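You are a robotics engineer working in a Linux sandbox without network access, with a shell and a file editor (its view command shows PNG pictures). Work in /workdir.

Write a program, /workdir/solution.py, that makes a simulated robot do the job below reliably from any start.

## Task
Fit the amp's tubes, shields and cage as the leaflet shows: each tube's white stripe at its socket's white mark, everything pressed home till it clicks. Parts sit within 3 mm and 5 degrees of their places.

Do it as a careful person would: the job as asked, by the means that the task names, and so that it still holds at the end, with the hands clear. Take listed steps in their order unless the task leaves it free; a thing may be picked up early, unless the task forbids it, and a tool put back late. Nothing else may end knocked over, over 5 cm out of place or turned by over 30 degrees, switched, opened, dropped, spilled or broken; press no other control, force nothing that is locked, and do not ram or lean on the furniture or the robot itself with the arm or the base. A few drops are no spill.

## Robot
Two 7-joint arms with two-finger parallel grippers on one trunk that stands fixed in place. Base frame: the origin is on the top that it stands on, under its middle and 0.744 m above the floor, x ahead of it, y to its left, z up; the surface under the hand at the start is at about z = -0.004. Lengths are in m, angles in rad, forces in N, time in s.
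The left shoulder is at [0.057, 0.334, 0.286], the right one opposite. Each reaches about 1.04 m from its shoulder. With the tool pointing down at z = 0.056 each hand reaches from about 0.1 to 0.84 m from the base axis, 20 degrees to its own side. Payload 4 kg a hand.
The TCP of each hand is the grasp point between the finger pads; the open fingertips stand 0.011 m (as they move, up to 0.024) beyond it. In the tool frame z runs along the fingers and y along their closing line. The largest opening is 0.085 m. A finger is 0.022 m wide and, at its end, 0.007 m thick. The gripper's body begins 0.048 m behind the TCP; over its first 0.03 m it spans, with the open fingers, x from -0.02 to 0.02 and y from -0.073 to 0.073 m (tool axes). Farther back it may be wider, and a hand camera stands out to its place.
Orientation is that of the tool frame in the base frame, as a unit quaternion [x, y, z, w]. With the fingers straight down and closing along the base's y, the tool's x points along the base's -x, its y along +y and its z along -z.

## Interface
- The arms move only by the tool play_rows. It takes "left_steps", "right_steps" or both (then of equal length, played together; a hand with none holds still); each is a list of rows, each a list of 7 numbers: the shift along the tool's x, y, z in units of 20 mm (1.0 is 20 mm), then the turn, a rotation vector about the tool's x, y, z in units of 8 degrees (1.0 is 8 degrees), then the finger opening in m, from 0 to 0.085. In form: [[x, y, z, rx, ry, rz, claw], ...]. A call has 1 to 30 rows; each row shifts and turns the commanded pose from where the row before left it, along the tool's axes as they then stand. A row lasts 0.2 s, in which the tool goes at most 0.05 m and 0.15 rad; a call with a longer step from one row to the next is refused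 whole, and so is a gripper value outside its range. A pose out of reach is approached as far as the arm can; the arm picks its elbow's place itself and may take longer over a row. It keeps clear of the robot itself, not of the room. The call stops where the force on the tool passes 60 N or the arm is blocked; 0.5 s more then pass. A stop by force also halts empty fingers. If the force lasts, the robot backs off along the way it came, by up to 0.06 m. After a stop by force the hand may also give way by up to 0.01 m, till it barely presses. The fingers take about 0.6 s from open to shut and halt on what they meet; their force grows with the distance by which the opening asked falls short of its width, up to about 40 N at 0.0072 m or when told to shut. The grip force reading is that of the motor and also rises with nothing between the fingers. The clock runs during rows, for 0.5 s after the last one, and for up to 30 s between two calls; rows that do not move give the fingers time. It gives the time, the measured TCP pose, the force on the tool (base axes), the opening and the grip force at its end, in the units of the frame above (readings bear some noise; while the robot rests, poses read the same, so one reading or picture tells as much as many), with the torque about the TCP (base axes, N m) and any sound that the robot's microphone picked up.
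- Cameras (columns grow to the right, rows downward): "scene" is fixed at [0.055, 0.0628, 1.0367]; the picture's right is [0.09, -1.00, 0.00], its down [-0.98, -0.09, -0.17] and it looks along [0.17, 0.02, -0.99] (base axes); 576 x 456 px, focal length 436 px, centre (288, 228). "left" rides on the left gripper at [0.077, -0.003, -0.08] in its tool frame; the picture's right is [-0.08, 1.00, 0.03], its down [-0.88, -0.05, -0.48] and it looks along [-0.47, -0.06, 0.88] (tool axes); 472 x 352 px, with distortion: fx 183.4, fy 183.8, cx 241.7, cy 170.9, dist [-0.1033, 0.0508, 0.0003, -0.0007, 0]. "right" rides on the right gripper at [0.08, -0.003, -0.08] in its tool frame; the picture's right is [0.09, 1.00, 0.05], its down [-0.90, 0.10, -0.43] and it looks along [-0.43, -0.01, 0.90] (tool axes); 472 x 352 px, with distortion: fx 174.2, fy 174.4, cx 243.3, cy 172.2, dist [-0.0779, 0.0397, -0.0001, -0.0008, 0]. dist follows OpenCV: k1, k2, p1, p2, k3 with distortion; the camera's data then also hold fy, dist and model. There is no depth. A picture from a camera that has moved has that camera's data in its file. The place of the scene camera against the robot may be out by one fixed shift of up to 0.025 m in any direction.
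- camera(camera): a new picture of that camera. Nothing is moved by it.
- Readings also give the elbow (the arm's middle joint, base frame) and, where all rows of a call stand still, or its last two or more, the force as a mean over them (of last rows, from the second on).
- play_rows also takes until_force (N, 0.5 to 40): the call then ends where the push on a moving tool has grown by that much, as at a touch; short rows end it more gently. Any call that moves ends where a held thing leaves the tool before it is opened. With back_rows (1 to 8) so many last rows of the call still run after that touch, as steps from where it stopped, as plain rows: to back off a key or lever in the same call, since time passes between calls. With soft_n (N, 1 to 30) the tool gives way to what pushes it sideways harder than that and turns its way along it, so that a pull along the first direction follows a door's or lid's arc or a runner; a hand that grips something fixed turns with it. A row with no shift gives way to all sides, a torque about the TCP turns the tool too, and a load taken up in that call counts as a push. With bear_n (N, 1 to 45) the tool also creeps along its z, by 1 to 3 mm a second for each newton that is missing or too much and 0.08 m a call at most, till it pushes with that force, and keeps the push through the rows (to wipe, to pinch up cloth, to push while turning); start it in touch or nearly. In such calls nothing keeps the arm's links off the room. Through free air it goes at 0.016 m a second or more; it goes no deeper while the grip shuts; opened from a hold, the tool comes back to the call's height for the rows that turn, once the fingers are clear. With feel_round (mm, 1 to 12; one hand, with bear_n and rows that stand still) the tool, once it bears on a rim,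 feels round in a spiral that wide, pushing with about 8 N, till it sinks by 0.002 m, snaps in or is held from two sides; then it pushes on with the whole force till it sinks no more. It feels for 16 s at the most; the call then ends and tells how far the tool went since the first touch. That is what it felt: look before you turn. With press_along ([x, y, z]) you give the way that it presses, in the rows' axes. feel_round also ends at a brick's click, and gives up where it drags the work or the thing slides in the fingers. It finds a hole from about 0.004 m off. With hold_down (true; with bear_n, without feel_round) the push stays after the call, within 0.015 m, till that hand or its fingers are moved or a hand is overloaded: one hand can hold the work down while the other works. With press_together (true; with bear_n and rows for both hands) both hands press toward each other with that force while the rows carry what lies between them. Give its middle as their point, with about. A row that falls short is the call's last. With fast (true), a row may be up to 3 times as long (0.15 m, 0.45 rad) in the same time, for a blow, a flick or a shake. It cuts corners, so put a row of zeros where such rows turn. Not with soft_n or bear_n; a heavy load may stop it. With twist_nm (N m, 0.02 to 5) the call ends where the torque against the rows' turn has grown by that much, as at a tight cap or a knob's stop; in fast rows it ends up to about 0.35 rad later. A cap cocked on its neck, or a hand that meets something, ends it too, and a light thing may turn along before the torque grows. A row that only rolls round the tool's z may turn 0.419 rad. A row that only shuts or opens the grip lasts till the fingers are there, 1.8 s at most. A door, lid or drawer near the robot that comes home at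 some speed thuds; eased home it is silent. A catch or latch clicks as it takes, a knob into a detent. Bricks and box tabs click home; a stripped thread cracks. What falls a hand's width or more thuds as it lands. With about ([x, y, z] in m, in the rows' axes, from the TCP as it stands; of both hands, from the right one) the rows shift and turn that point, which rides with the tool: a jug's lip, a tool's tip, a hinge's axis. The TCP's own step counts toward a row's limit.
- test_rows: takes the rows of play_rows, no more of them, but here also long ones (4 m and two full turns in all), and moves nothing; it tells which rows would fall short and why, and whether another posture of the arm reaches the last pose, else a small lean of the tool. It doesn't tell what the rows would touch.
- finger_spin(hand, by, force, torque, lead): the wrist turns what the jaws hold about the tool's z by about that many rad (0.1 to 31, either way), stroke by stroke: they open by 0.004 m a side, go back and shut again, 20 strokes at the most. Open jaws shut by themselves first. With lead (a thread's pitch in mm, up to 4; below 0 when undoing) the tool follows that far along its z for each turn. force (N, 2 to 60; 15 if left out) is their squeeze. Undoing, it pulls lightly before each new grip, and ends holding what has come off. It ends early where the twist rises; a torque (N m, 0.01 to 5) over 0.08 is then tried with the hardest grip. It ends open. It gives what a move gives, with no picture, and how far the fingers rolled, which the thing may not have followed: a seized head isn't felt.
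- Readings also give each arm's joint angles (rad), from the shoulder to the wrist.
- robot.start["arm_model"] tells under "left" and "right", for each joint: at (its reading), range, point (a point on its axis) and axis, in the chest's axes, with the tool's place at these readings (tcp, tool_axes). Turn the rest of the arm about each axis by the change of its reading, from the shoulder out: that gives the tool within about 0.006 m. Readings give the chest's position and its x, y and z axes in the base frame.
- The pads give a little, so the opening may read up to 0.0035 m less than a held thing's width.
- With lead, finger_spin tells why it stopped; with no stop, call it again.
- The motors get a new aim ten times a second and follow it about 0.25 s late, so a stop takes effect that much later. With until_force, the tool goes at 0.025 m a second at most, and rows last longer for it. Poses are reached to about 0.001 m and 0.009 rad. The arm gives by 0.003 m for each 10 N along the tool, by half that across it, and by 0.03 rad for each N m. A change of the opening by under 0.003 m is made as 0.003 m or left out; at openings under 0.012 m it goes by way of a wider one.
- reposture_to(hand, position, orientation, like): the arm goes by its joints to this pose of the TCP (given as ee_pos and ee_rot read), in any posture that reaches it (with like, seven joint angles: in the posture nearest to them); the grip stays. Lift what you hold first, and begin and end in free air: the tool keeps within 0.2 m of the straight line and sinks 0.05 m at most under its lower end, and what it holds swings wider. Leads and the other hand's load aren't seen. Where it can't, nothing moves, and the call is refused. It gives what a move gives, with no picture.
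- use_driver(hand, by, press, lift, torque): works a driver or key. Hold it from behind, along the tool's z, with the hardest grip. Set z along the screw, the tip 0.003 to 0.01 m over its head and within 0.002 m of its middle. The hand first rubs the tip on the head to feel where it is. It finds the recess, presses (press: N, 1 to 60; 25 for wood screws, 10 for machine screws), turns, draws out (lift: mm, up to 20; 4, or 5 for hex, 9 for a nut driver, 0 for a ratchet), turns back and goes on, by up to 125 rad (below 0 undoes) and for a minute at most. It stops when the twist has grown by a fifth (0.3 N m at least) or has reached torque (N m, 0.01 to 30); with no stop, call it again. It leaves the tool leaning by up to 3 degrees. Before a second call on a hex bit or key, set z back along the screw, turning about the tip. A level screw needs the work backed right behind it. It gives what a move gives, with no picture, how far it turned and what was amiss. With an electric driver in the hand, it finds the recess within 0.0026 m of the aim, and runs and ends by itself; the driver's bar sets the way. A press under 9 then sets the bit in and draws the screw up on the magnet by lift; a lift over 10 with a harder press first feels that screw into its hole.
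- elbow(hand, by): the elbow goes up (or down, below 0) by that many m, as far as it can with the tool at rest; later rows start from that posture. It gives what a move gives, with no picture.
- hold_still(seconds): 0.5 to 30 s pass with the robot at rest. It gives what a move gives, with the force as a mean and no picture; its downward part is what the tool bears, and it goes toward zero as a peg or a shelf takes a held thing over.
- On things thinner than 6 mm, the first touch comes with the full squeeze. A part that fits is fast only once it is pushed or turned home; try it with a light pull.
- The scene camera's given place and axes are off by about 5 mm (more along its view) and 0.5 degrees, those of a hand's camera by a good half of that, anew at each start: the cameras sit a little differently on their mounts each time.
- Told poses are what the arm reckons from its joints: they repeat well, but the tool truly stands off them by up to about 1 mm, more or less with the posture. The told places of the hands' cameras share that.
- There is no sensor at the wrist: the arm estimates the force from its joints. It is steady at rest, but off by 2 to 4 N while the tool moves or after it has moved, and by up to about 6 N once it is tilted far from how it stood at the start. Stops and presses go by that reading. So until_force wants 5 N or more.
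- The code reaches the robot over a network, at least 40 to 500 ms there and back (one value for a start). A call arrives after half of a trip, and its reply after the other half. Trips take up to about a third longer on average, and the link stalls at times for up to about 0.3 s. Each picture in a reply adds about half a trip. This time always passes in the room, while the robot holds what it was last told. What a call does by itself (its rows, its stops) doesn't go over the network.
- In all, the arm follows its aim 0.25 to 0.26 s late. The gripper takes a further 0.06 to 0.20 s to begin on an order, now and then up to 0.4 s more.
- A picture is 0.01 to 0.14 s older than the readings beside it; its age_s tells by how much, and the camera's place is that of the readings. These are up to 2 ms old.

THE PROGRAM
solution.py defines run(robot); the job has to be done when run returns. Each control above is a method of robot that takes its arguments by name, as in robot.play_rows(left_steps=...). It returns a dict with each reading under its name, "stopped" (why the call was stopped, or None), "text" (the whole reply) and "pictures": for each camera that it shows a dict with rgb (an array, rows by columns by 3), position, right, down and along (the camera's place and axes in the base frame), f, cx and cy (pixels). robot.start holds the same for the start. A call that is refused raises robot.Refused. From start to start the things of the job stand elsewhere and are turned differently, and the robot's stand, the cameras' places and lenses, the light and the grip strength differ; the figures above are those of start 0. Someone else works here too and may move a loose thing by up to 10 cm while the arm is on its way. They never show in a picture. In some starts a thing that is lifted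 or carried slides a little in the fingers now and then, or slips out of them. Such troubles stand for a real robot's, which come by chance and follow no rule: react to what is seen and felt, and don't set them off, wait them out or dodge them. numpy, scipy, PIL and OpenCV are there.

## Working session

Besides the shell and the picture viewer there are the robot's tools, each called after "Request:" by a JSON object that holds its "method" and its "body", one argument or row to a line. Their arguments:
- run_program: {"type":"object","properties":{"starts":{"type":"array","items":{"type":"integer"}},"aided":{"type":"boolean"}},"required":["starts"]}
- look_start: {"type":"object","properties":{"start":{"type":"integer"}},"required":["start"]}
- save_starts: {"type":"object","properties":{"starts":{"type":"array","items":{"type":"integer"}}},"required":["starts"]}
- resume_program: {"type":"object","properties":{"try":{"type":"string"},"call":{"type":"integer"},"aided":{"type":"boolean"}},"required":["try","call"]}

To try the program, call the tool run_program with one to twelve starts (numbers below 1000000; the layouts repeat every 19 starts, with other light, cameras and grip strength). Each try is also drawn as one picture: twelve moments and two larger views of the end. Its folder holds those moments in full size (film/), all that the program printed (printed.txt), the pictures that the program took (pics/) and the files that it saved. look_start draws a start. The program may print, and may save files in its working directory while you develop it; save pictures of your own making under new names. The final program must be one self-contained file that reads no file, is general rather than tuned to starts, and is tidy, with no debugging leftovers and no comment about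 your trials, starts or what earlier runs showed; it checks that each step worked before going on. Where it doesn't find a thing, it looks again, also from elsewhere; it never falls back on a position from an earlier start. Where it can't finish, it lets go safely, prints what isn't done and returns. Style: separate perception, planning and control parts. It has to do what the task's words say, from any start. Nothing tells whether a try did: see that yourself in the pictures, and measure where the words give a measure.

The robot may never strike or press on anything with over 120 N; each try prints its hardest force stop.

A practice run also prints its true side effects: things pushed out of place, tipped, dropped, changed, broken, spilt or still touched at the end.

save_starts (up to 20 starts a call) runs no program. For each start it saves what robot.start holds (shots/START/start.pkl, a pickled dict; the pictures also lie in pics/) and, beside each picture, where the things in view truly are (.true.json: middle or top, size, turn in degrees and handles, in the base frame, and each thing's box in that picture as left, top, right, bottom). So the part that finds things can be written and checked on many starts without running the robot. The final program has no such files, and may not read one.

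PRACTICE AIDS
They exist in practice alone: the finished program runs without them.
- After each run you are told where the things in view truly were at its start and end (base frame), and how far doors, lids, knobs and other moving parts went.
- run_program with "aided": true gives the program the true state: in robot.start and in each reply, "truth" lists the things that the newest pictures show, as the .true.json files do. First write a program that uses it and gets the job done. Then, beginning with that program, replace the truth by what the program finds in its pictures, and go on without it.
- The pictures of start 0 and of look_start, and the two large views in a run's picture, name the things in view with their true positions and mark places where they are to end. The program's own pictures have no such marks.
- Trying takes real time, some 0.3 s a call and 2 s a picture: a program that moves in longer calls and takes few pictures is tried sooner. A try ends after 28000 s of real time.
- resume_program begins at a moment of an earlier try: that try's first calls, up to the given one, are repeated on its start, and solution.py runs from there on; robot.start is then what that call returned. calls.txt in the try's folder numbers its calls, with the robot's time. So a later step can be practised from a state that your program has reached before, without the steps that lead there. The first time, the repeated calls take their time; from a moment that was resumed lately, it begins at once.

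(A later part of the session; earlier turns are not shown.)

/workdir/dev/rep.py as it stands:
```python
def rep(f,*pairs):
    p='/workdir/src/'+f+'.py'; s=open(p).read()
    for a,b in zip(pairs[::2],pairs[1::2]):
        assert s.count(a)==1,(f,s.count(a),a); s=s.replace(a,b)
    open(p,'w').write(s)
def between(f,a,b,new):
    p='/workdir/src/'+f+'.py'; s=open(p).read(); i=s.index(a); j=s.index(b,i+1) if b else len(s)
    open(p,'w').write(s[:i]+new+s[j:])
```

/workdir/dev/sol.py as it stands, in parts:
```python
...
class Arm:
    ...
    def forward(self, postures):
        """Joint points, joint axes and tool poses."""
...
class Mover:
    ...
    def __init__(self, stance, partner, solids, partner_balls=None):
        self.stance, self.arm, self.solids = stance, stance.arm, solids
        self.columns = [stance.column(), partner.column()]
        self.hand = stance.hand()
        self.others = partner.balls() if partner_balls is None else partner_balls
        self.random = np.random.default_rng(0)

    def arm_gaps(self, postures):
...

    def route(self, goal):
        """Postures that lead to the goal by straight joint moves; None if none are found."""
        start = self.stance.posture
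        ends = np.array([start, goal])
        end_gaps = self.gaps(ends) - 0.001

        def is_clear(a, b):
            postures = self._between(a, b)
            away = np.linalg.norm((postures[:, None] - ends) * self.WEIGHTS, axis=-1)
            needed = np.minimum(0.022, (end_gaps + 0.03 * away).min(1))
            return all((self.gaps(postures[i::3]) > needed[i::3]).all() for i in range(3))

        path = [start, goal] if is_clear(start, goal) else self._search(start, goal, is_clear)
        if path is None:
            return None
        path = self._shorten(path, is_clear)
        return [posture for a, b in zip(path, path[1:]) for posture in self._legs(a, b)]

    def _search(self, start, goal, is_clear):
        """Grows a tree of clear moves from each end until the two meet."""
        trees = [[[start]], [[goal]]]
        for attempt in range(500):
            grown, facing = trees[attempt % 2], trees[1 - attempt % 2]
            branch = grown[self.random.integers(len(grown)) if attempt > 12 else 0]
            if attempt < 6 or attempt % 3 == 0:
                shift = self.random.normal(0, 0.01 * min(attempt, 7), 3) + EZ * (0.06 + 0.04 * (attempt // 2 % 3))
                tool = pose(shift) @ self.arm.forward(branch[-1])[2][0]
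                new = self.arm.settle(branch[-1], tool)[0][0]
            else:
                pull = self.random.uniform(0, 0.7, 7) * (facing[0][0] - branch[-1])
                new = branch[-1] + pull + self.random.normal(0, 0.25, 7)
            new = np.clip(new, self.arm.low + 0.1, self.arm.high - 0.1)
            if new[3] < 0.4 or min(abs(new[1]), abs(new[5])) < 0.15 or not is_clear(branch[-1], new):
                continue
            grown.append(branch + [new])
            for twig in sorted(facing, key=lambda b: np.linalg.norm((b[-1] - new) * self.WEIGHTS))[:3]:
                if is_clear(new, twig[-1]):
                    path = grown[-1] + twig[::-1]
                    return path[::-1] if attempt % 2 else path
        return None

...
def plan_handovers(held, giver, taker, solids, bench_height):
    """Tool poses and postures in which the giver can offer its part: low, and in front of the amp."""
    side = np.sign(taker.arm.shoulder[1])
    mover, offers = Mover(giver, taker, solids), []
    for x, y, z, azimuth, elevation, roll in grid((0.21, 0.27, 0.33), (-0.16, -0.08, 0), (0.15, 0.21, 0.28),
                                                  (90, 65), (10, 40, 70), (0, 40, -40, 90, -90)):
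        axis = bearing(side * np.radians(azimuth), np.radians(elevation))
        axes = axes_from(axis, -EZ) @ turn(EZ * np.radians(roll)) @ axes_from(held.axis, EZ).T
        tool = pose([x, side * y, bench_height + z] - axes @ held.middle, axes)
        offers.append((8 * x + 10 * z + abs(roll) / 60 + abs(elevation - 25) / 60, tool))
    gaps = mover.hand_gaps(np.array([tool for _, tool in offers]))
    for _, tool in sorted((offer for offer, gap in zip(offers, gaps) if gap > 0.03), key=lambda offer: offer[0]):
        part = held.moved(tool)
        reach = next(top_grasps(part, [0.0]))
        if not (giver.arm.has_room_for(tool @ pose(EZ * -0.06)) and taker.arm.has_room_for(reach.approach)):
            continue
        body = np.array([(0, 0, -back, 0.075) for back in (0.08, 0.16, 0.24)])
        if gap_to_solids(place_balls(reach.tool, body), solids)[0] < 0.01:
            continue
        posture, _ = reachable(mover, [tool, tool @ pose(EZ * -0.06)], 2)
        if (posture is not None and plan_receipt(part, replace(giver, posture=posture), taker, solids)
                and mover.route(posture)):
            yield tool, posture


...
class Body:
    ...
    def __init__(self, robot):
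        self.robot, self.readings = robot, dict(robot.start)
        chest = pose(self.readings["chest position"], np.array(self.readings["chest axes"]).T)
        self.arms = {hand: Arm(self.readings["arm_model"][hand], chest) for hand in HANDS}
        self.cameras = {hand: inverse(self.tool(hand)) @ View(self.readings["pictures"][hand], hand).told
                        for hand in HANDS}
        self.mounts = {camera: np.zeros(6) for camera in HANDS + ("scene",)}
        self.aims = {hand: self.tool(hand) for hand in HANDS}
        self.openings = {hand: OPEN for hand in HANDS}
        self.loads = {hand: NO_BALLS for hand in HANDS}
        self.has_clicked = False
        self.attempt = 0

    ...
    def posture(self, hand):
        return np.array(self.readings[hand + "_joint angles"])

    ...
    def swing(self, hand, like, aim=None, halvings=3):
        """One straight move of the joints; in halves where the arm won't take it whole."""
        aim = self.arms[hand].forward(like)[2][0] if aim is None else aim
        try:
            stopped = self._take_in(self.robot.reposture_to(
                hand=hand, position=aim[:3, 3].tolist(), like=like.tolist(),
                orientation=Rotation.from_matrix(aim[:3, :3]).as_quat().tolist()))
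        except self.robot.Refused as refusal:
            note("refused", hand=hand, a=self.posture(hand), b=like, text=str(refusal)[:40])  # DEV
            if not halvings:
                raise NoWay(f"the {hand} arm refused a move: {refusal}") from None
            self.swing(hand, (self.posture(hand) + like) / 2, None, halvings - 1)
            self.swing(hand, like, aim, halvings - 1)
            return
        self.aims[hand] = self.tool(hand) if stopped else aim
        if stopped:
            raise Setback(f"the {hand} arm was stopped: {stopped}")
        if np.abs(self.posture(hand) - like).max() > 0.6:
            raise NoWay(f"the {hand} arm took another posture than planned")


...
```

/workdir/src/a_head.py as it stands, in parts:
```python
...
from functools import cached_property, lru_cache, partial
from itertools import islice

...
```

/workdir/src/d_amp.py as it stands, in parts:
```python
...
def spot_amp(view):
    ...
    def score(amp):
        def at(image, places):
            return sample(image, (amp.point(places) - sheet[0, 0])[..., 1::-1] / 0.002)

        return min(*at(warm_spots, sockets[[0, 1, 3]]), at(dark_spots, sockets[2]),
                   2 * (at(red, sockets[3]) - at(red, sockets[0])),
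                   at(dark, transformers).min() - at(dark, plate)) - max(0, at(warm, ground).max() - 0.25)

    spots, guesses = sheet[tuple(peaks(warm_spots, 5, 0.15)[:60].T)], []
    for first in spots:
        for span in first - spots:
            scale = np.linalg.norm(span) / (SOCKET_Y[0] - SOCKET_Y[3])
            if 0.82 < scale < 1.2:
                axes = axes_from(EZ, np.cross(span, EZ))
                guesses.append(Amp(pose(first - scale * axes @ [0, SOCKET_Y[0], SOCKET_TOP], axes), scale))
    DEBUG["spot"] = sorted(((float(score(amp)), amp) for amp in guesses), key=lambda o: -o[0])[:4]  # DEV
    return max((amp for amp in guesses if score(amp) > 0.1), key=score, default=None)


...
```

```bash
cd /workdir && cat > /tmp/e.py <<'E'
exec(open('/workdir/dev/rep.py').read())
rep('d_amp','score(amp) > 0.1)','score(amp) > 0.14)')
rep('n_world','''        self.random = np.random.default_rng(0)
''','',
'''    def route(self, goal):
        """Postures that lead to the goal by straight joint moves; None if none are found."""
''','''    def route(self, goal, trail, random):
        """Postures that lead to the goal by straight joint moves; None if none are found.

        The trail holds the postures by which the arm came, the latest first.
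        """
''',
'self._search(start, goal, is_clear)','self._search([start, *trail], goal, is_clear, random)',
'''    def _search(self, start, goal, is_clear):
        """Grows a tree of clear moves from each end until the two meet."""
        trees = [[[start]], [[goal]]]
        for attempt in range(500):
            grown, facing = trees[attempt % 2], trees[1 - attempt % 2]
            branch = grown[self.random.integers(len(grown)) if attempt > 12 else 0]
''','''    def _search(self, way_back, goal, is_clear, random):
        """Grows a tree of clear moves from each end until the two meet; in need also from the way back."""
        trees = [[way_back[:1]], [[goal]]]
        for attempt in range(500):
            if attempt == 60:
                clear = list(takewhile(lambda leg: is_clear(*leg), zip(way_back, way_back[1:])))
                trees[0] += [way_back[:count + 2] for count in range(len(clear))]
            grown, facing = trees[attempt % 2], trees[1 - attempt % 2]
            branch = grown[random.integers(len(grown)) if attempt > 12 else 0]
''',
'shift = self.random.normal','shift = random.normal','pull = self.random.uniform','pull = random.uniform','pull + self.random.normal','pull + random.normal')
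rep('a_head','from itertools import islice','from itertools import islice, takewhile')
rep('r_body','''        self.has_clicked = False
''','''        self.trails = {hand: [] for hand in HANDS}
        self.random = np.random.default_rng(0)
        self.has_clicked = False
''','.route(posture)','.route(posture, self.trails[hand], self.random)',
'''        aim = self.arms[hand].forward(like)[2][0] if aim is None else aim
''','''        aim = self.arms[hand].forward(like)[2][0] if aim is None else aim
        self.trails[hand] = [self.posture(hand)] + self.trails[hand][:12]
''')
E
python3 /tmp/e.py; grep -n "\.route(" src/*.py
cat runs/023_start68/printed.txt | cut -c1-300 | head; sed 's/TRUTH.*//' runs/023_start68/log.txt | grep -v -e roll -e checkpoint | cut -c1-200 | head -90
```

```text
src/p_grasp.py:189:                and mover.route(posture)):
src/p_grasp.py:215:            if mover.route(posture) and Mover(watcher, replace(holder, posture=posture), solids).route(view[1]):
src/r_body.py:105:        route = self.mover(hand, solids).route(posture, self.trails[hand], self.random)
Setback: the right hand can't get at the top of the preamp tube.
Setback: the preamp tube has slid in the fingers.
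Setback: the preamp tube has to be gripped anew.
Setback: the preamp tube has slid in the fingers.
Setback: the preamp tube has slid in the fingers.
Setback: the preamp tube has slid in the fingers.
Setback: the preamp tube has to be gripped anew.
Setback: the power tube has slid in the fingers.
Setback: the cage has slid in the fingers.
Setback: the cage has slid in the fingers.
2 c50 t145 cpu5 r84 amp  support=0.8018
4 c118 t316 cpu42 r334 survey  found=((cage 0.48 [ 0.4429 -0.2927  0.0224]) (rectifier 0.46 [0.3173 0.1891 0.0115]) (preamp tube 0.44 [0.2785 0.2999 0.0097]) (preamp tube 0.41 [0.4847 0.2762 0.0097]) 
5 c130 t384 cpu44 r368 examine preamp tube score=0.4396 shift=[-0.0001  0.0003 -0.    ] ends=None 
6 c130 t384 cpu45 r369 grasp preamp tube cost=0.62
7 c134 t404 cpu45 r379 confirm preamp tube score=0.5796 like=0.8374 shift=[ 0.0002 -0.0002  0.    ] 
8 c137 t411 cpu45 r382 reach  hand=left stopped=None short=0.0005566 force=[-1.   0.9  0.4]
9 c138 t413 cpu45 r383 shut  hand=left width=0.0308 expected=0.02948 force=[-1.1  0.9  0.8]
10 c148 t435 cpu46 r406 offer preamp tube hand=left score=0.5514 shift=[-0.0017 -0.0008  0.0033] 
11 c148 t435 cpu46 r406 setback  text=the right hand can't get at the top of the preamp tube
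13 c159 t472 cpu47 r438 offer preamp tube hand=left score=0.5093 shift=[ 0.0014  0.0008 -0.0016] 
14 c162 t477 cpu47 r443 offer preamp tube hand=left score=0.5191 shift=[-0.0008  0.0002  0.001 ] 
15 c166 t486 cpu47 r449 reach  hand=right stopped=None short=0.0002858 force=[3.8 1.7 0.3]
16 c167 t488 cpu47 r451 shut  hand=right width=0.0283 expected=0.0274 force=[3.7 1.8 0.7]
26 c195 t541 cpu48 r503 inspect preamp tube hand=right score=0.5942 foot=[0.0004 0.0003 0.0742] axis=[ 0.004  -0.0152 -0.9999] stripe=4.596 ev=(1.1697779 -0.09218788) at=[0.1999 0.0121 0.1485] drift=0
27 c196 t541 cpu48 r504 hold preamp tube hand=right slid=0 match=0.28243324 
28 c199 t560 cpu48 r520 hold preamp tube hand=right slid=0.004 match=0.30771658 
29 c199 t560 cpu48 r520 setback  text=the preamp tube has slid in the fingers
40 c223 t597 cpu49 r557 inspect preamp tube hand=right score=0.557 foot=[0.0015 0.0004 0.0776] axis=[-0.0082 -0.0186 -0.9998] stripe=3.104 ev=(1.1476387 -0.12237638) at=[0.2211 0.0094 0.1548] drift=0.
41 c224 t597 cpu49 r558 hold preamp tube hand=right slid=0 match=0.37116554 
42 c225 t603 cpu49 r562 putdown  hand=right at=[0.3121 0.2386 0.0424]
43 c231 t622 cpu49 r577 setback  text=the preamp tube has to be gripped anew
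45 c298 t773 cpu81 r696 survey  found=((cage 0.49 [ 0.4428 -0.2923  0.0224]) (rectifier 0.49 [0.3174 0.189  0.0115]) (preamp tube 0.46 [0.4847 0.2761 0.0097]) (preamp tube 0.3 [0.2835 0.4126 0.0097]) 
46 c311 t833 cpu82 r728 examine preamp tube score=0.443 shift=[-0.0011 -0.0002  0.0005] ends=None 
47 c311 t833 cpu84 r729 grasp preamp tube cost=None
48 c316 t853 cpu84 r740 reach  hand=left stopped=None short=7.024e-05 force=[-1.8  0.1 -0.1]
49 c317 t855 cpu84 r741 shut  hand=left width=0.0499 expected=0.05086 force=[-0.7 -0.1  1.6]
50 c319 t858 cpu84 r745 shove  what=None plan=[-0.0075  0.0164 -0.3491] stopped=None force=[-0.6 -0.5 -0.9] went=[-0.0101 -0.0054  0.0001]
51 c332 t893 cpu86 r766 examine preamp tube score=0.4533 shift=[0.0005 0.0002 0.0005] ends=None 
52 c332 t893 cpu87 r768 grasp preamp tube cost=0.2982
53 c336 t906 cpu87 r774 confirm preamp tube score=0.569 like=0.8951 shift=[ 0.0005 -0.0004  0.    ] 
54 c339 t913 cpu87 r777 reach  hand=left stopped=None short=0.0005187 force=[-1.4 -1.5  0.6]
55 c340 t915 cpu87 r778 shut  hand=left width=0.0304 expected=0.02948 force=[-1.8 -0.7  0.7]
56 c347 t942 cpu88 r802 refused  hand=right a=[ 0.269  0.881 -0.333  1.419 -0.766  1.866  0.272] b=[ 0.1046  1.2326  0.0152  2.4307 -1.5062  1.7813 -1.1153] text=it found no way there; nothing moved
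57 c347 t942 cpu88 r802 refused  hand=right a=[ 0.269  0.881 -0.333  1.419 -0.766  1.866  0.272] b=[ 0.1868  1.0568 -0.1589  1.9249 -1.1361  1.8236 -0.4217] text=it found no way there; nothing moved
58 c347 t942 cpu88 r803 refused  hand=right a=[ 0.269  0.881 -0.333  1.419 -0.766  1.866  0.272] b=[ 0.2279  0.9689 -0.2459  1.6719 -0.951   1.8448 -0.0748] text=it found no way there; nothing moved
59 c354 t954 cpu88 r812 offer preamp tube hand=left score=0.5483 shift=[-0.0003  0.0004  0.0018] 
60 c357 t958 cpu88 r816 offer preamp tube hand=left score=0.4888 shift=[-0.0009 -0.0008  0.0002] 
61 c361 t968 cpu88 r822 reach  hand=right stopped=None short=0.0005327 force=[ 4.1 -0.9 -1.6]
62 c362 t970 cpu88 r823 shut  hand=right width=0.0283 expected=0.0274 force=[ 3.6 -0.5 -1.2]
72 c390 t1019 cpu90 r871 inspect preamp tube hand=right score=0.4298 foot=[0.0023 0.0003 0.0735] axis=[-0.077  -0.0046 -0.997 ] stripe=4.516 ev=(1.1773081 -0.005803764) at=[0.1873 0.0209 0.1485] drift
73 c391 t1019 cpu90 r872 hold preamp tube hand=right slid=0.0028 match=0.28713426 
74 c391 t1019 cpu90 r872 setback  text=the preamp tube has slid in the fingers
85 c420 t1071 cpu91 r917 inspect preamp tube hand=right score=0.3917 foot=[0.0012 0.0002 0.0774] axis=[-0.0366 -0.0041 -0.9993] stripe=3.148 ev=(1.0524621 0.0074617863) at=[ 0.2283 -0.0102  0.1384] dr
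86 c421 t1071 cpu91 r918 hold preamp tube hand=right slid=0.0024 match=0.37317768 
87 c421 t1071 cpu91 r918 setback  text=the preamp tube has slid in the fingers
98 c448 t1117 cpu91 r958 inspect preamp tube hand=right score=0.4289 foot=[-0.0002  0.0001  0.0802] axis=[-0.0113  0.0007 -0.9999] stripe=3.167 ev=(1.1418723 -0.0765475) at=[0.1987 0.009  0.1558] drif
99 c449 t1117 cpu92 r959 hold preamp tube hand=right slid=0.004 match=0.26227796 
100 c449 t1117 cpu92 r959 setback  text=the preamp tube has slid in the fingers
111 c475 t1161 cpu92 r999 inspect preamp tube hand=right score=0.5338 foot=[ 0.0005 -0.0002  0.0832] axis=[-0.0349  0.0075 -0.9994] stripe=3.14 ev=(1.19637 -0.095457196) at=[0.2222 0.0064 0.1616] drif
112 c476 t1161 cpu92 r1000 hold preamp tube hand=right slid=0 match=0.35685343 
113 c477 t1166 cpu92 r1004 putdown  hand=right at=[0.4236 0.2275 0.0424]
114 c483 t1189 cpu93 r1022 setback  text=the preamp tube has to be gripped anew
116 c553 t1352 cpu131 r1153 survey  found=((preamp tube 0.4 [0.424  0.2277 0.0424]) (cage 0.47 [ 0.443  -0.2918  0.0224]) (rectifier 0.42 [0.3176 0.189  0.0115]) (preamp tube 0.31 [0.2832 0.4121 0.009
117 c563 t1410 cpu131 r1180 examine preamp tube score=0.3603 shift=[-0.0003  0.0005  0.0012] ends=None 
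118 c563 t1410 cpu131 r1180 grasp preamp tube cost=0.0657
119 c566 t1418 cpu132 r1184 confirm preamp tube score=0.4002 like=0.8701 shift=[ 0.0005 -0.0006  0.    ] 
120 c569 t1424 cpu132 r1186 reach  hand=left stopped=None short=0.0003746 force=[-2.   0.6  0.3]
121 c570 t1426 cpu132 r1188 shut  hand=left width=0.0288 expected=0.0274 force=[-1.9  0.8  0.4]
131 c596 t1476 cpu133 r1230 inspect preamp tube hand=left score=0.5827 foot=[0.0007 0.0001 0.0712] axis=[-0.0297 -0.0062 -0.9995] stripe=1.524 ev=(0.8823922 -0.030303806) at=[0.2201 0.1279 0.1485] dri
132 c597 t1476 cpu133 r1231 hold preamp tube hand=left slid=0 match=0.37387043 
133 c602 t1499 cpu133 r1249 hold preamp tube hand=left slid=0 match=0.34042093 
134 c602 t1499 cpu133 r1249 hover preamp tube hand=left offset=[0.     0.0001 0.    ] expect=[0.3305 0.1159 0.1874] 
135 c604 t1504 cpu133 r1253 hold preamp tube hand=left slid=0 match=0.3213902 
136 c606 t1508 cpu133 r1256 lower  spot=[0. 0. 0.] height=0.001516 force=[-2.   1.2  0.2] click=False off=[0.0001 0.0001 0.0015]
137 c613 t1517 cpu133 r1266 event  call=play_rows heard=snap stopped=None L=(0.3299 0.1162 0.1327) R=(0.3795 -0.3999 0.3601)
138 c613 t1517 cpu133 r1266 pressed  pushes=[ 0.  4. 10. 15. 17. 23. 27. 31.] click=True force=[-0.2  3.4 30.9] over=0.002216
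140 c623 t1540 cpu133 r1281 verify preamp tube score=0.3215 shift=[0.0003 0.0008 0.    ] stripe=3.701 followed=(0.4588 0.0005459) 
142 c633 t1579 cpu135 r1304 examine preamp tube score=0.3825 shift=[ 0.0007 -0.0001  0.    ] ends=None 
143 c633 t1579 cpu136 r1305 grasp preamp tube cost=None
144 c636 t1591 cpu136 r1312 confirm preamp tube score=0.4108 like=0.5027 shift=[-0.0002  0.0004  0.    ] 
145 c638 t1597 cpu136 r1315 touch  stopped=stopped in row 9 (left hand): the force on the tool changed by as much as was asked; the commanded pose now lies on the row's line, as far along as the tool 
146 c641 t1601 cpu136 r1319 shove  what=preamp tube plan=[-0.0251 -0.0165  0.    ] stopped=None force=[-0.7  1.6 10. ] went=[-0.0246 -0.0162 -0.0005]
147 c652 t1638 cpu138 r1343 examine preamp tube score=0.36 shift=[-0.001  -0.0007 -0.0004] ends=None 
148 c652 t1638 cpu139 r1344 grasp preamp tube cost=0.3538
149 c655 t1647 cpu139 r1349 confirm preamp tube score=0.6983 like=0.2595 shift=[-0.0004 -0.0001  0.    ] 
150 c658 t1653 cpu139 r1353 reach  hand=left stopped=None short=3.488e-05 force=[-2.3  1.   1.4]
151 c659 t1655 cpu139 r1354 shut  hand=left width=0.0304 expected=0.02948 force=[-2.3  1.   1.8]
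152 c671 t1681 cpu140 r1381 offer preamp tube hand=left score=0.52 shift=[-0.      0.0002 -0.0004] 
153 c674 t1686 cpu140 r1386 offer preamp tube hand=left score=0.3651 shift=[ 0.002  -0.0003 -0.0003] 
154 c678 t1695 cpu140 r1393 reach  hand=right stopped=None short=0.0006663 force=[ 3.9 -0.8 -1.7]
155 c679 t1696 cpu140 r1394 shut  hand=right width=0.0304 expected=0.0274 force=[ 4.1 -2.4  0.1]
165 c707 t1754 cpu141 r1449 inspect preamp tube hand=right score=0.4568 foot=[-0.0005 -0.0056  0.0691] axis=[ 0.0009  0.0784 -0.9969] stripe=2.68 ev=(1.0222766 -0.06210816) at=[0.1999 0.0121 0.1485] d
166 c708 t1754 cpu141 r1450 hold preamp tube hand=right slid=0 match=0.34504727 
167 c711 t1768 cpu141 r1462 hold preamp tube hand=right slid=0 match=0.33571407 
168 c711 t1768 cpu141 r1462 hover preamp tube hand=right offset=[-0.0007  0.0003  0.    ] expect=[0.3328 0.0505 0.1873] 
169 c713 t1773 cpu141 r1466 hold preamp tube hand=right slid=0 match=0.35388932 
170 c715 t1777 cpu141 r1469 lower  spot=[0. 0. 0.] height=0.002405 force=[ 2.2 -0.7  1.1] click=False off=[-0.0002 -0.      0.0024]
171 c720 t1783 cpu141 r1476 event  call=play_rows heard=snap stopped=None L=(0.3799 0.3997 0.3601) R=(0.3308 0.0513 0.1304)
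172 c720 t1783 cpu141 r1476 pressed  pushes=[ 1.  5.  8. 13. 16. 19.] click=True force=[-2.2 -3.  18.7] over=0.003405
174 c730 t1803 cpu141 r1489 verify preamp tube score=0.3995 shift=[-0.0005  0.0012  0.    ] stripe=3.381 followed=(0.4526 0.001031) 
```

```bash
cd /workdir && cat src/f_bench.py
```

```text
# ======================================================================================
# Perception: what lies on the bench
# ======================================================================================

GLIMPSED, FOUND = 0.11, 0.16


class Map:
    """A plan of part of the bench at one height, each spot taken from the views most above it.

    It holds each spot's colour, and how busy the pictures are there.
    """

    STEP = 0.002

    def __init__(self, views, centre, reach, solids):
        self.sheet = sheet_at(pose(centre), reach, self.STEP)
        total = np.zeros(self.sheet.shape, np.float32)
        weight, rises = np.zeros((2, *self.sheet.shape[:2]), np.float32)
        for view in views:
            steep = unit(view.eye - self.sheet)[..., 2]
            near = steep > 0.7
            tone, seen = view.plan_view(self.sheet[near], solids)
            share = seen * steep[near] ** 12 / (view.eye[2] - centre[2]) ** 4
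            light = np.full(near.shape, np.nan)
            light[near] = np.where(seen, np.log(tone.mean(-1) + 0.15), np.nan)
            rises[near] += np.nan_to_num(np.hypot(*np.gradient(light))[near]) * share
            total[near] += tone * share[:, None]
            weight[near] += share
        self.seen = weight > 0
        self.tone = np.where(self.seen[..., None], total / np.maximum(weight, 1e-9)[..., None], np.float32(1))
        self.busy = rises / np.maximum(weight, 1e-9)

    def outside(self, solids, margin):
        free = self.seen.copy()
        for solid in solids:
            free[free] = solid.distance(self.sheet[free]) > margin
        return free

    @staticmethod
    def vivid(tone):
        logs = np.log(tone + 0.15)
        return logs + 1.5 * (logs - logs.mean(-1, keepdims=True))

    def matches(self, patches, scale, angles, free, count):
        """The places and headings at which the plan correlates best with a sketch made of patches."""
        logs = self.vivid(self.tone) * free[..., None]
        powers = np.dstack([free, logs.mean(-1), (logs ** 2).mean(-1)]).astype(np.float32)
        local = sheet_at(pose(), scale * np.hypot(max(np.abs(patches[0][:2])), patches[0][2]) + 0.002, self.STEP)
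        scores = []
        for angle in angles:
            along, across, _ = np.moveaxis(local @ turn(EZ * angle) / scale, -1, 0)
            sketch, window = np.full(local.shape, patches[0][3]), None
            for start, end, half, tone in patches:
                inside = np.minimum(np.minimum(along - start, end - along), half - np.abs(across))
                cover = ramp(inside, -self.STEP, self.STEP)
                window = np.float32(cover / cover.sum()) if window is None else window
                sketch += cover[..., None] * (tone - sketch)
            sketch = self.vivid(sketch)
            sketch -= (sketch.mean(-1) * window).sum()
            share, mean, square = np.moveaxis(correlate(powers, window), -1, 0)
            mean /= np.maximum(share, 0.1)
            product = sum(correlate(logs[..., i], sketch[..., i] * window) for i in range(3)) / 3
            product -= mean * correlate(powers[..., 0], sketch.mean(-1) * window)
            variance = np.maximum(square - share * mean ** 2, 0) + 0.01
            scores.append(product / np.sqrt(variance * ((sketch ** 2).mean(-1) * window).sum()) * (share > 0.55))
        turned = np.argmax(scores, axis=0)
        cells = peaks(np.max(scores, axis=0), 5, 0.25)[:count]
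        DEBUG["ncc"] = np.max(scores, axis=0)[tuple(cells.T)]  # DEV
        return [(self.sheet[tuple(cell)], angles[turned[tuple(cell)]]) for cell in cells]


def sketch_of(kind):
    """How a lying part looks from above: patches (from, to, half width, tone) about its anchor."""
    top, side = kind.length, max(kind.radius, kind.half_width)
    if kind.is_tube:
        base = np.array(kind.base_tone)
        patches = [(-0.005, top + 0.008, side + 0.007, 0.8), (0, PINS, 0.003, base), (PINS, BASE_TOP, side, base),
                   (*LABEL, side - 0.003, base + 0.1), (PINS, BASE_TOP, 0.005, base + 0.55),
                   (BASE_TOP, top, kind.top_radius, 0.58), (BASE_TOP, 0.041, 0.005, 0.85)]
    elif kind is SHIELD:
        patches = [(-0.012, top + 0.012, side + 0.008, 0.85), (0, top, side, 1.0), (0, top, 0.009, 2.0)]
    else:
        patches = [(-0.03, top + 0.03, side + 0.03, 0.85), (-0.005, top + 0.005, side + 0.005, 0.4)]
    return [(start - kind.anchor, end - kind.anchor, half, tone) for start, end, half, tone in patches]


SHIELD_TOP_SKETCH = [(-0.026, 0.026, 0.026, 0.9), (-0.015, 0.015, 0.015, 1.6), (-0.006, 0.006, 0.006, 0.4)]
HOLDER_SKETCH = [(-0.135, 0.135, 0.045, 0.85), (-0.12, 0.12, 0.03, 0.4), (-0.119, 0.119, 0.0245, (1.35, 1.0, 0.7))]
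HOLDER_SKETCH += [(x - 0.009, x + 0.009, 0.009, 0.4) for x, _, _ in HOLDER_HOLES]


def find_clutter(plan, bench_height, known):
    """Boxes round whatever stands out from the bench top and is none of the known solids."""
    free = plan.outside(known, 0.003)
    logs = np.log(plan.tone + 0.15)
    filled = np.where(free[..., None], logs, blur(logs * free[..., None], 12) / (blur(free, 12)[..., None] + 1e-6))
    ground = cv2.medianBlur(np.uint8(np.clip(filled * 80 + 140, 0, 255)), 45) / 80 - 1.75
    odd = filled - ground
    level = odd.mean(-1)
    glint = cv2.dilate(np.uint8((blur(level, 1) - blur(level, 3) > 0.17) & plan.outside(known, 0.008)), disc(5))
    mask = np.uint8(((np.ptp(odd, axis=-1) > 0.2) | (level > 0.3) | (glint > 0)) & free)
    mask = ndimage.binary_fill_holes(cv2.morphologyEx(mask, cv2.MORPH_CLOSE, disc(2))) & free
    labels, count = ndimage.label(cv2.morphologyEx(np.uint8(mask), cv2.MORPH_OPEN, disc(3)))
    solids = []
    for label in range(1, count + 1):
        centre, size, angle = cv2.minAreaRect(np.float32(plan.sheet[labels == label][:, :2]))
        is_small = max(size) < 0.036
        half = np.full(2, 0.013) if is_small else np.array(size) / 2 + 0.001
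        solids.append(block(pose((*centre, bench_height)) @ spin(np.radians(angle)),
                            (*-half, 0), (*half, 0.017 if is_small else 0.032), is_small))
    return solids


def find_leaflet(views, amp):
    """The leaflet that leans behind the amp, as a solid."""
    def outline(_):
        corners = PAGE_WIDTH / 2 * np.outer([1, -1, -1, 1, 1], EY) + PAGE_HEIGHT * np.outer([0, 0, 1, 1, 0], EZ)
        return np.vstack([straight(a, b, 0.025) for a, b in zip(corners, corners[1:])])

    def fit(frame, rounds):
        foot = frame[:3, 3]
        grow = 0.06 * (pose(-foot) - np.diag([0, 0, 0, 1]))
        return fit_outline(outline, frame, on_bench(foot, 0.022, 0.09) + [grow, slide(EZ * 0.008)],
                           views, amp.solids()[:2], rounds)

    views = nearest_views(views, amp.point([0.2, 0, 0.12]), (), 6)
    guesses = [amp.frame @ pose((0.12 * amp.scale + x, y, 0)) @ spin(angle) @ pose(axes=turn(EY * PAGE_LEAN))
               for x, y, angle in grid((0.025, 0.065), np.arange(-0.16, 0.17, 0.04), (-0.16, 0, 0.16))]
    fits = sorted((fit(guess, (1.0,)) for guess in guesses), key=lambda f: -f[1])
    frame, support = max((fit(frame, (0.6, 0.3, 0.1)) for frame, _ in fits[:4]), key=lambda f: f[1])
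    size = np.linalg.norm(frame[:3, 0])
    DEBUG["leaflet"] = support  # DEV
    if support < 0.3:
        return None
    return block(pose(frame[:3, 3], frame[:3, :3] / size), (-0.002, -size * PAGE_WIDTH / 2 - 0.002, 0),
                 (0.16, size * PAGE_WIDTH / 2 + 0.002, size * PAGE_HEIGHT + 0.005))


def find_holder(plan, views, amp, solids):
    """The pose of the wooden tube holder, or None."""
    fits = [fit_holder(pose((*place[:2], amp.bench)) @ spin(angle), nearest_views(views, place, solids, 6), amp, solids, 0.02)
            for place, angle in plan.matches(HOLDER_SKETCH, amp.scale, angles_to(180, 6), plan.seen, 6)]
    frame, support = max(fits, key=lambda fit: fit[1], default=(None, 0))
    DEBUG["holder"] = DEBUG["ncc"][0], support  # DEV
    return frame if support > 0.3 else None


def fit_holder(frame, views, amp, solids, way):
    return fit_outline(lambda eye: box_outline(eye, *amp.scale * HOLDER), frame,
                       on_bench(frame[:3, 3], way, 5 * way), views, solids, (1.0, 0.4, 0.15))


@dataclass
class Bench:
    """All that is known to stand and lie about, and the parts that a close look did not bear out."""
    amp: Amp
    leaflet: Solid
    holder: np.ndarray = None
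    loose: list = field(default_factory=list)
    seated: list = field(default_factory=list)
    clutter: list = field(default_factory=list)
    mistaken: list = field(default_factory=list)

    def screens(self, without=None):
        """The solids that hide things from the cameras."""
        parts = [part.solid() for part in self.loose + self.seated if part is not without]
        return self.amp.solids()[:2] + [self.leaflet] + trunk_solids() + self.holder_solids()[:1] + parts

    def holder_solids(self):
        return [] if self.holder is None else [block(self.holder, *self.amp.scale * box) for box in (HOLDER, HOLDER_PAD)]

    def solids(self, without=None):
        parts = [part.solid() for part in self.loose + self.seated if part is not without]
        return self.amp.solids() + [self.leaflet] + trunk_solids() + self.holder_solids() + parts + self.clutter

    def in_holder(self, part):
        return self.holder is not None and part.is_standing and self.holder_solids()[0].distance(part.frame[:3, 3]) < 0

    def move_holder(self, matrix):
        for part in filter(self.in_holder, self.loose):
            part.frame = matrix @ part.frame
        self.holder = matrix @ self.holder

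    def with_holder_moved(self, matrix):
        bench = replace(self, loose=[copy(part) for part in self.loose])
        bench.move_holder(matrix)
        return bench

    def covered_by(self, cover):
        return [part for part in self.seated if part is not cover and cover.solid().distance(part.middle) < 0]

    def amp_outline(self, eye):
        """The edges of the chassis, of the empty sockets and of the uncovered seated parts."""
        amp = self.amp
        pieces = [box_outline(eye, *amp.scale * CHASSIS, 0.025)]
        socket = amp.scale * np.array([PLATE[1, 2], SOCKET_TOP, SOCKET_RADIUS])
        for foot in amp.scale * np.outer(SOCKET_Y[len(self.seated):], EY):
            pieces.append(foot + drum_outline(eye - foot, *socket, rims=(False, True)))
        covered = [part for cover in self.seated if not cover.kind.is_tube for part in self.covered_by(cover)]
        for part in self.seated:
            if part not in covered:
                local = inverse(amp.frame) @ part.frame
                pieces.append(carry(local, part_outline(part, carry(inverse(local), eye))))
        return np.vstack(pieces)

    def fit_amp(self, views, way, solids=(), change=np.zeros(5)):
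        guess = self.amp.nudged(change).frame
        return fit_outline(self.amp_outline, guess, on_bench(guess[:3, 3], way, 6 * way), views, solids, (1.0, 0.4, 0.15))

    def follow_amp(self, views):
        """Moves the amp with its parts to where the views show it, if it has shifted. Tells if they show it."""
        frame, support = self.fit_amp(views, 0.01)
        if support < FOUND:
            shifts = np.linspace(-0.09, 0.09, 7)
            frame, support = max((self.fit_amp(views, 0.017, change=change)
                                  for change in grid(shifts, shifts, [0], (-0.2, 0, 0.2), [0])), key=lambda fit: fit[1])
        motion, ends = frame @ inverse(self.amp.frame), np.array([self.amp.socket(0), self.amp.socket(3)])
        DEBUG["amp"] = support, np.linalg.norm(carry(motion, ends) - ends, axis=1).max()  # DEV
        if support > FOUND and np.linalg.norm(carry(motion, ends) - ends, axis=1).max() > 0.0018:
            self.amp.frame = frame
            for part in self.seated:
                part.frame = motion @ part.frame
        return support > FOUND

    def has_room(self, part, slack):
        """Whether the part's axis keeps off the known solids."""
        axis = carry(part.frame, np.outer(np.linspace(0.25, 0.75, 4), EZ * part.length))
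        return min(solid.distance(axis).min() for solid in self.screens()) > part.radius - slack

    def guesses(self, kind, plan, high_plan):
        """Groups of poses worth trying wherever the plans hint at a part, and how far off they may be."""
        amp, free = self.amp, plan.outside(self.screens() + self.holder_solids(), 0.002)
        angles = angles_to(360 if kind.is_tube else 180, 15)
        for place, angle in plan.matches(sketch_of(kind), amp.scale, angles, free, 3 if kind is CAGE else 12):
            poses = lying_poses(kind, amp, place)
            if kind is CAGE:
                yield poses + standing_poses(kind, amp, place), 0.022
            elif kind is SHIELD:
                yield [part for part in poses if abs(part.axis @ heading(angle)) > 0.9], 0.009
            else:
                yield [part for part in poses if self.has_room(part, 0.009)], 0.004
        if kind.is_tube:
            for cell in peaks(blur(plan.busy * free, 3.5), 5, 0)[:10]:
                poses = staggered(lying_poses(kind, amp, plan.sheet[tuple(cell)]), -0.001)
                yield [part for part in poses if self.has_room(part, 0.012)], 0.007
        if kind is SHIELD:
            for place, _ in high_plan.matches(SHIELD_TOP_SKETCH, amp.scale, [0.0], high_plan.seen, 10):
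                yield standing_poses(kind, amp, place), 0.006

    def fits(self, groups, views):
        screens = self.screens()
        for poses, way in groups:
            seeing = poses and nearest_views(views, poses[0].point(EZ * poses[0].kind.anchor), screens, 5)
            if len(seeing) > 1:
                yield best_fit(poses, seeing, screens, way)

    def admit(self, fits, wanted):
        """Takes the best of the fits for loose parts, and strikes them off the wanted list."""
        def rank(part):
            errors = [known for known in self.mistaken if known.kind is part.kind and known.solid().distance(part.middle) < 0]
            return -part.score * 0.5 ** len(errors)

        for part in sorted(fits, key=rank):
            DEBUG["found"].append(part)  # DEV
            has_room = self.has_room(part, 0.008) or part.kind.is_tube and self.in_holder(part)
            is_new = all(known.solid().distance(part.middle) > 0.005 for known in self.loose)
            if part.score > GLIMPSED and part.kind in wanted and has_room and is_new:
                wanted.remove(part.kind)
                self.loose.append(part)

    def plan(self, views, height):
        return Map(views, (0.33, 0, self.amp.bench + height * self.amp.scale), (0.39, 0.54), self.screens())

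    def locate_holder(self, views):
        self.holder = None
        self.holder = find_holder(self.plan(views, 0.02), views, self.amp, self.screens())

    def survey(self, views, wanted):
        """Finds the wanted parts and whatever else lies about."""
        wanted, self.loose, self.clutter = list(wanted), [], []
        DEBUG["found"] = []  # DEV
        holes = [] if self.holder is None else [self.holder @ pose(hole) for hole in self.amp.scale * HOLDER_HOLES]
        in_holes = list(self.fits([([Part(kind, self.amp.scale, hole)], 0.004)
                                   for hole in holes for kind in set(wanted) if kind.is_tube], views))
        self.admit([tube for tube in in_holes if tube.score > FOUND], wanted)
        plan, high_plan = self.plan(views, 0.016), self.plan(views, SHIELD.length)
        for kind in (CAGE, RECTIFIER, PREAMP, POWER, SHIELD):
            if kind in wanted:
                faint = [tube for tube in in_holes if tube.kind is kind]
                self.admit([*faint, *self.fits(self.guesses(kind, plan, high_plan), views)], wanted)
        DEBUG["plan"] = plan  # DEV
        self.clutter = find_clutter(self.plan(views, 0.015), self.amp.bench, self.solids())

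    def refit_near(self, part, views):
        """Fits the holder and the loose parts next to a part anew, from its close views."""
        if self.holder is not None and self.holder_solids()[0].distance(part.middle) < 0.07:
            screens = self.amp.solids() + [loose.solid() for loose in self.loose]
            frame, support = fit_holder(self.holder, views, self.amp, screens, 0.006)
            self.holder = frame if support > 0.3 else self.holder
        for near in self.loose:
            if near is not part and near.solid().distance(part.middle) < 0.07:
                found = best_fit([near], views, self.screens(near), 0.005)
                near.frame = found.frame if found.score > FOUND else near.frame
```

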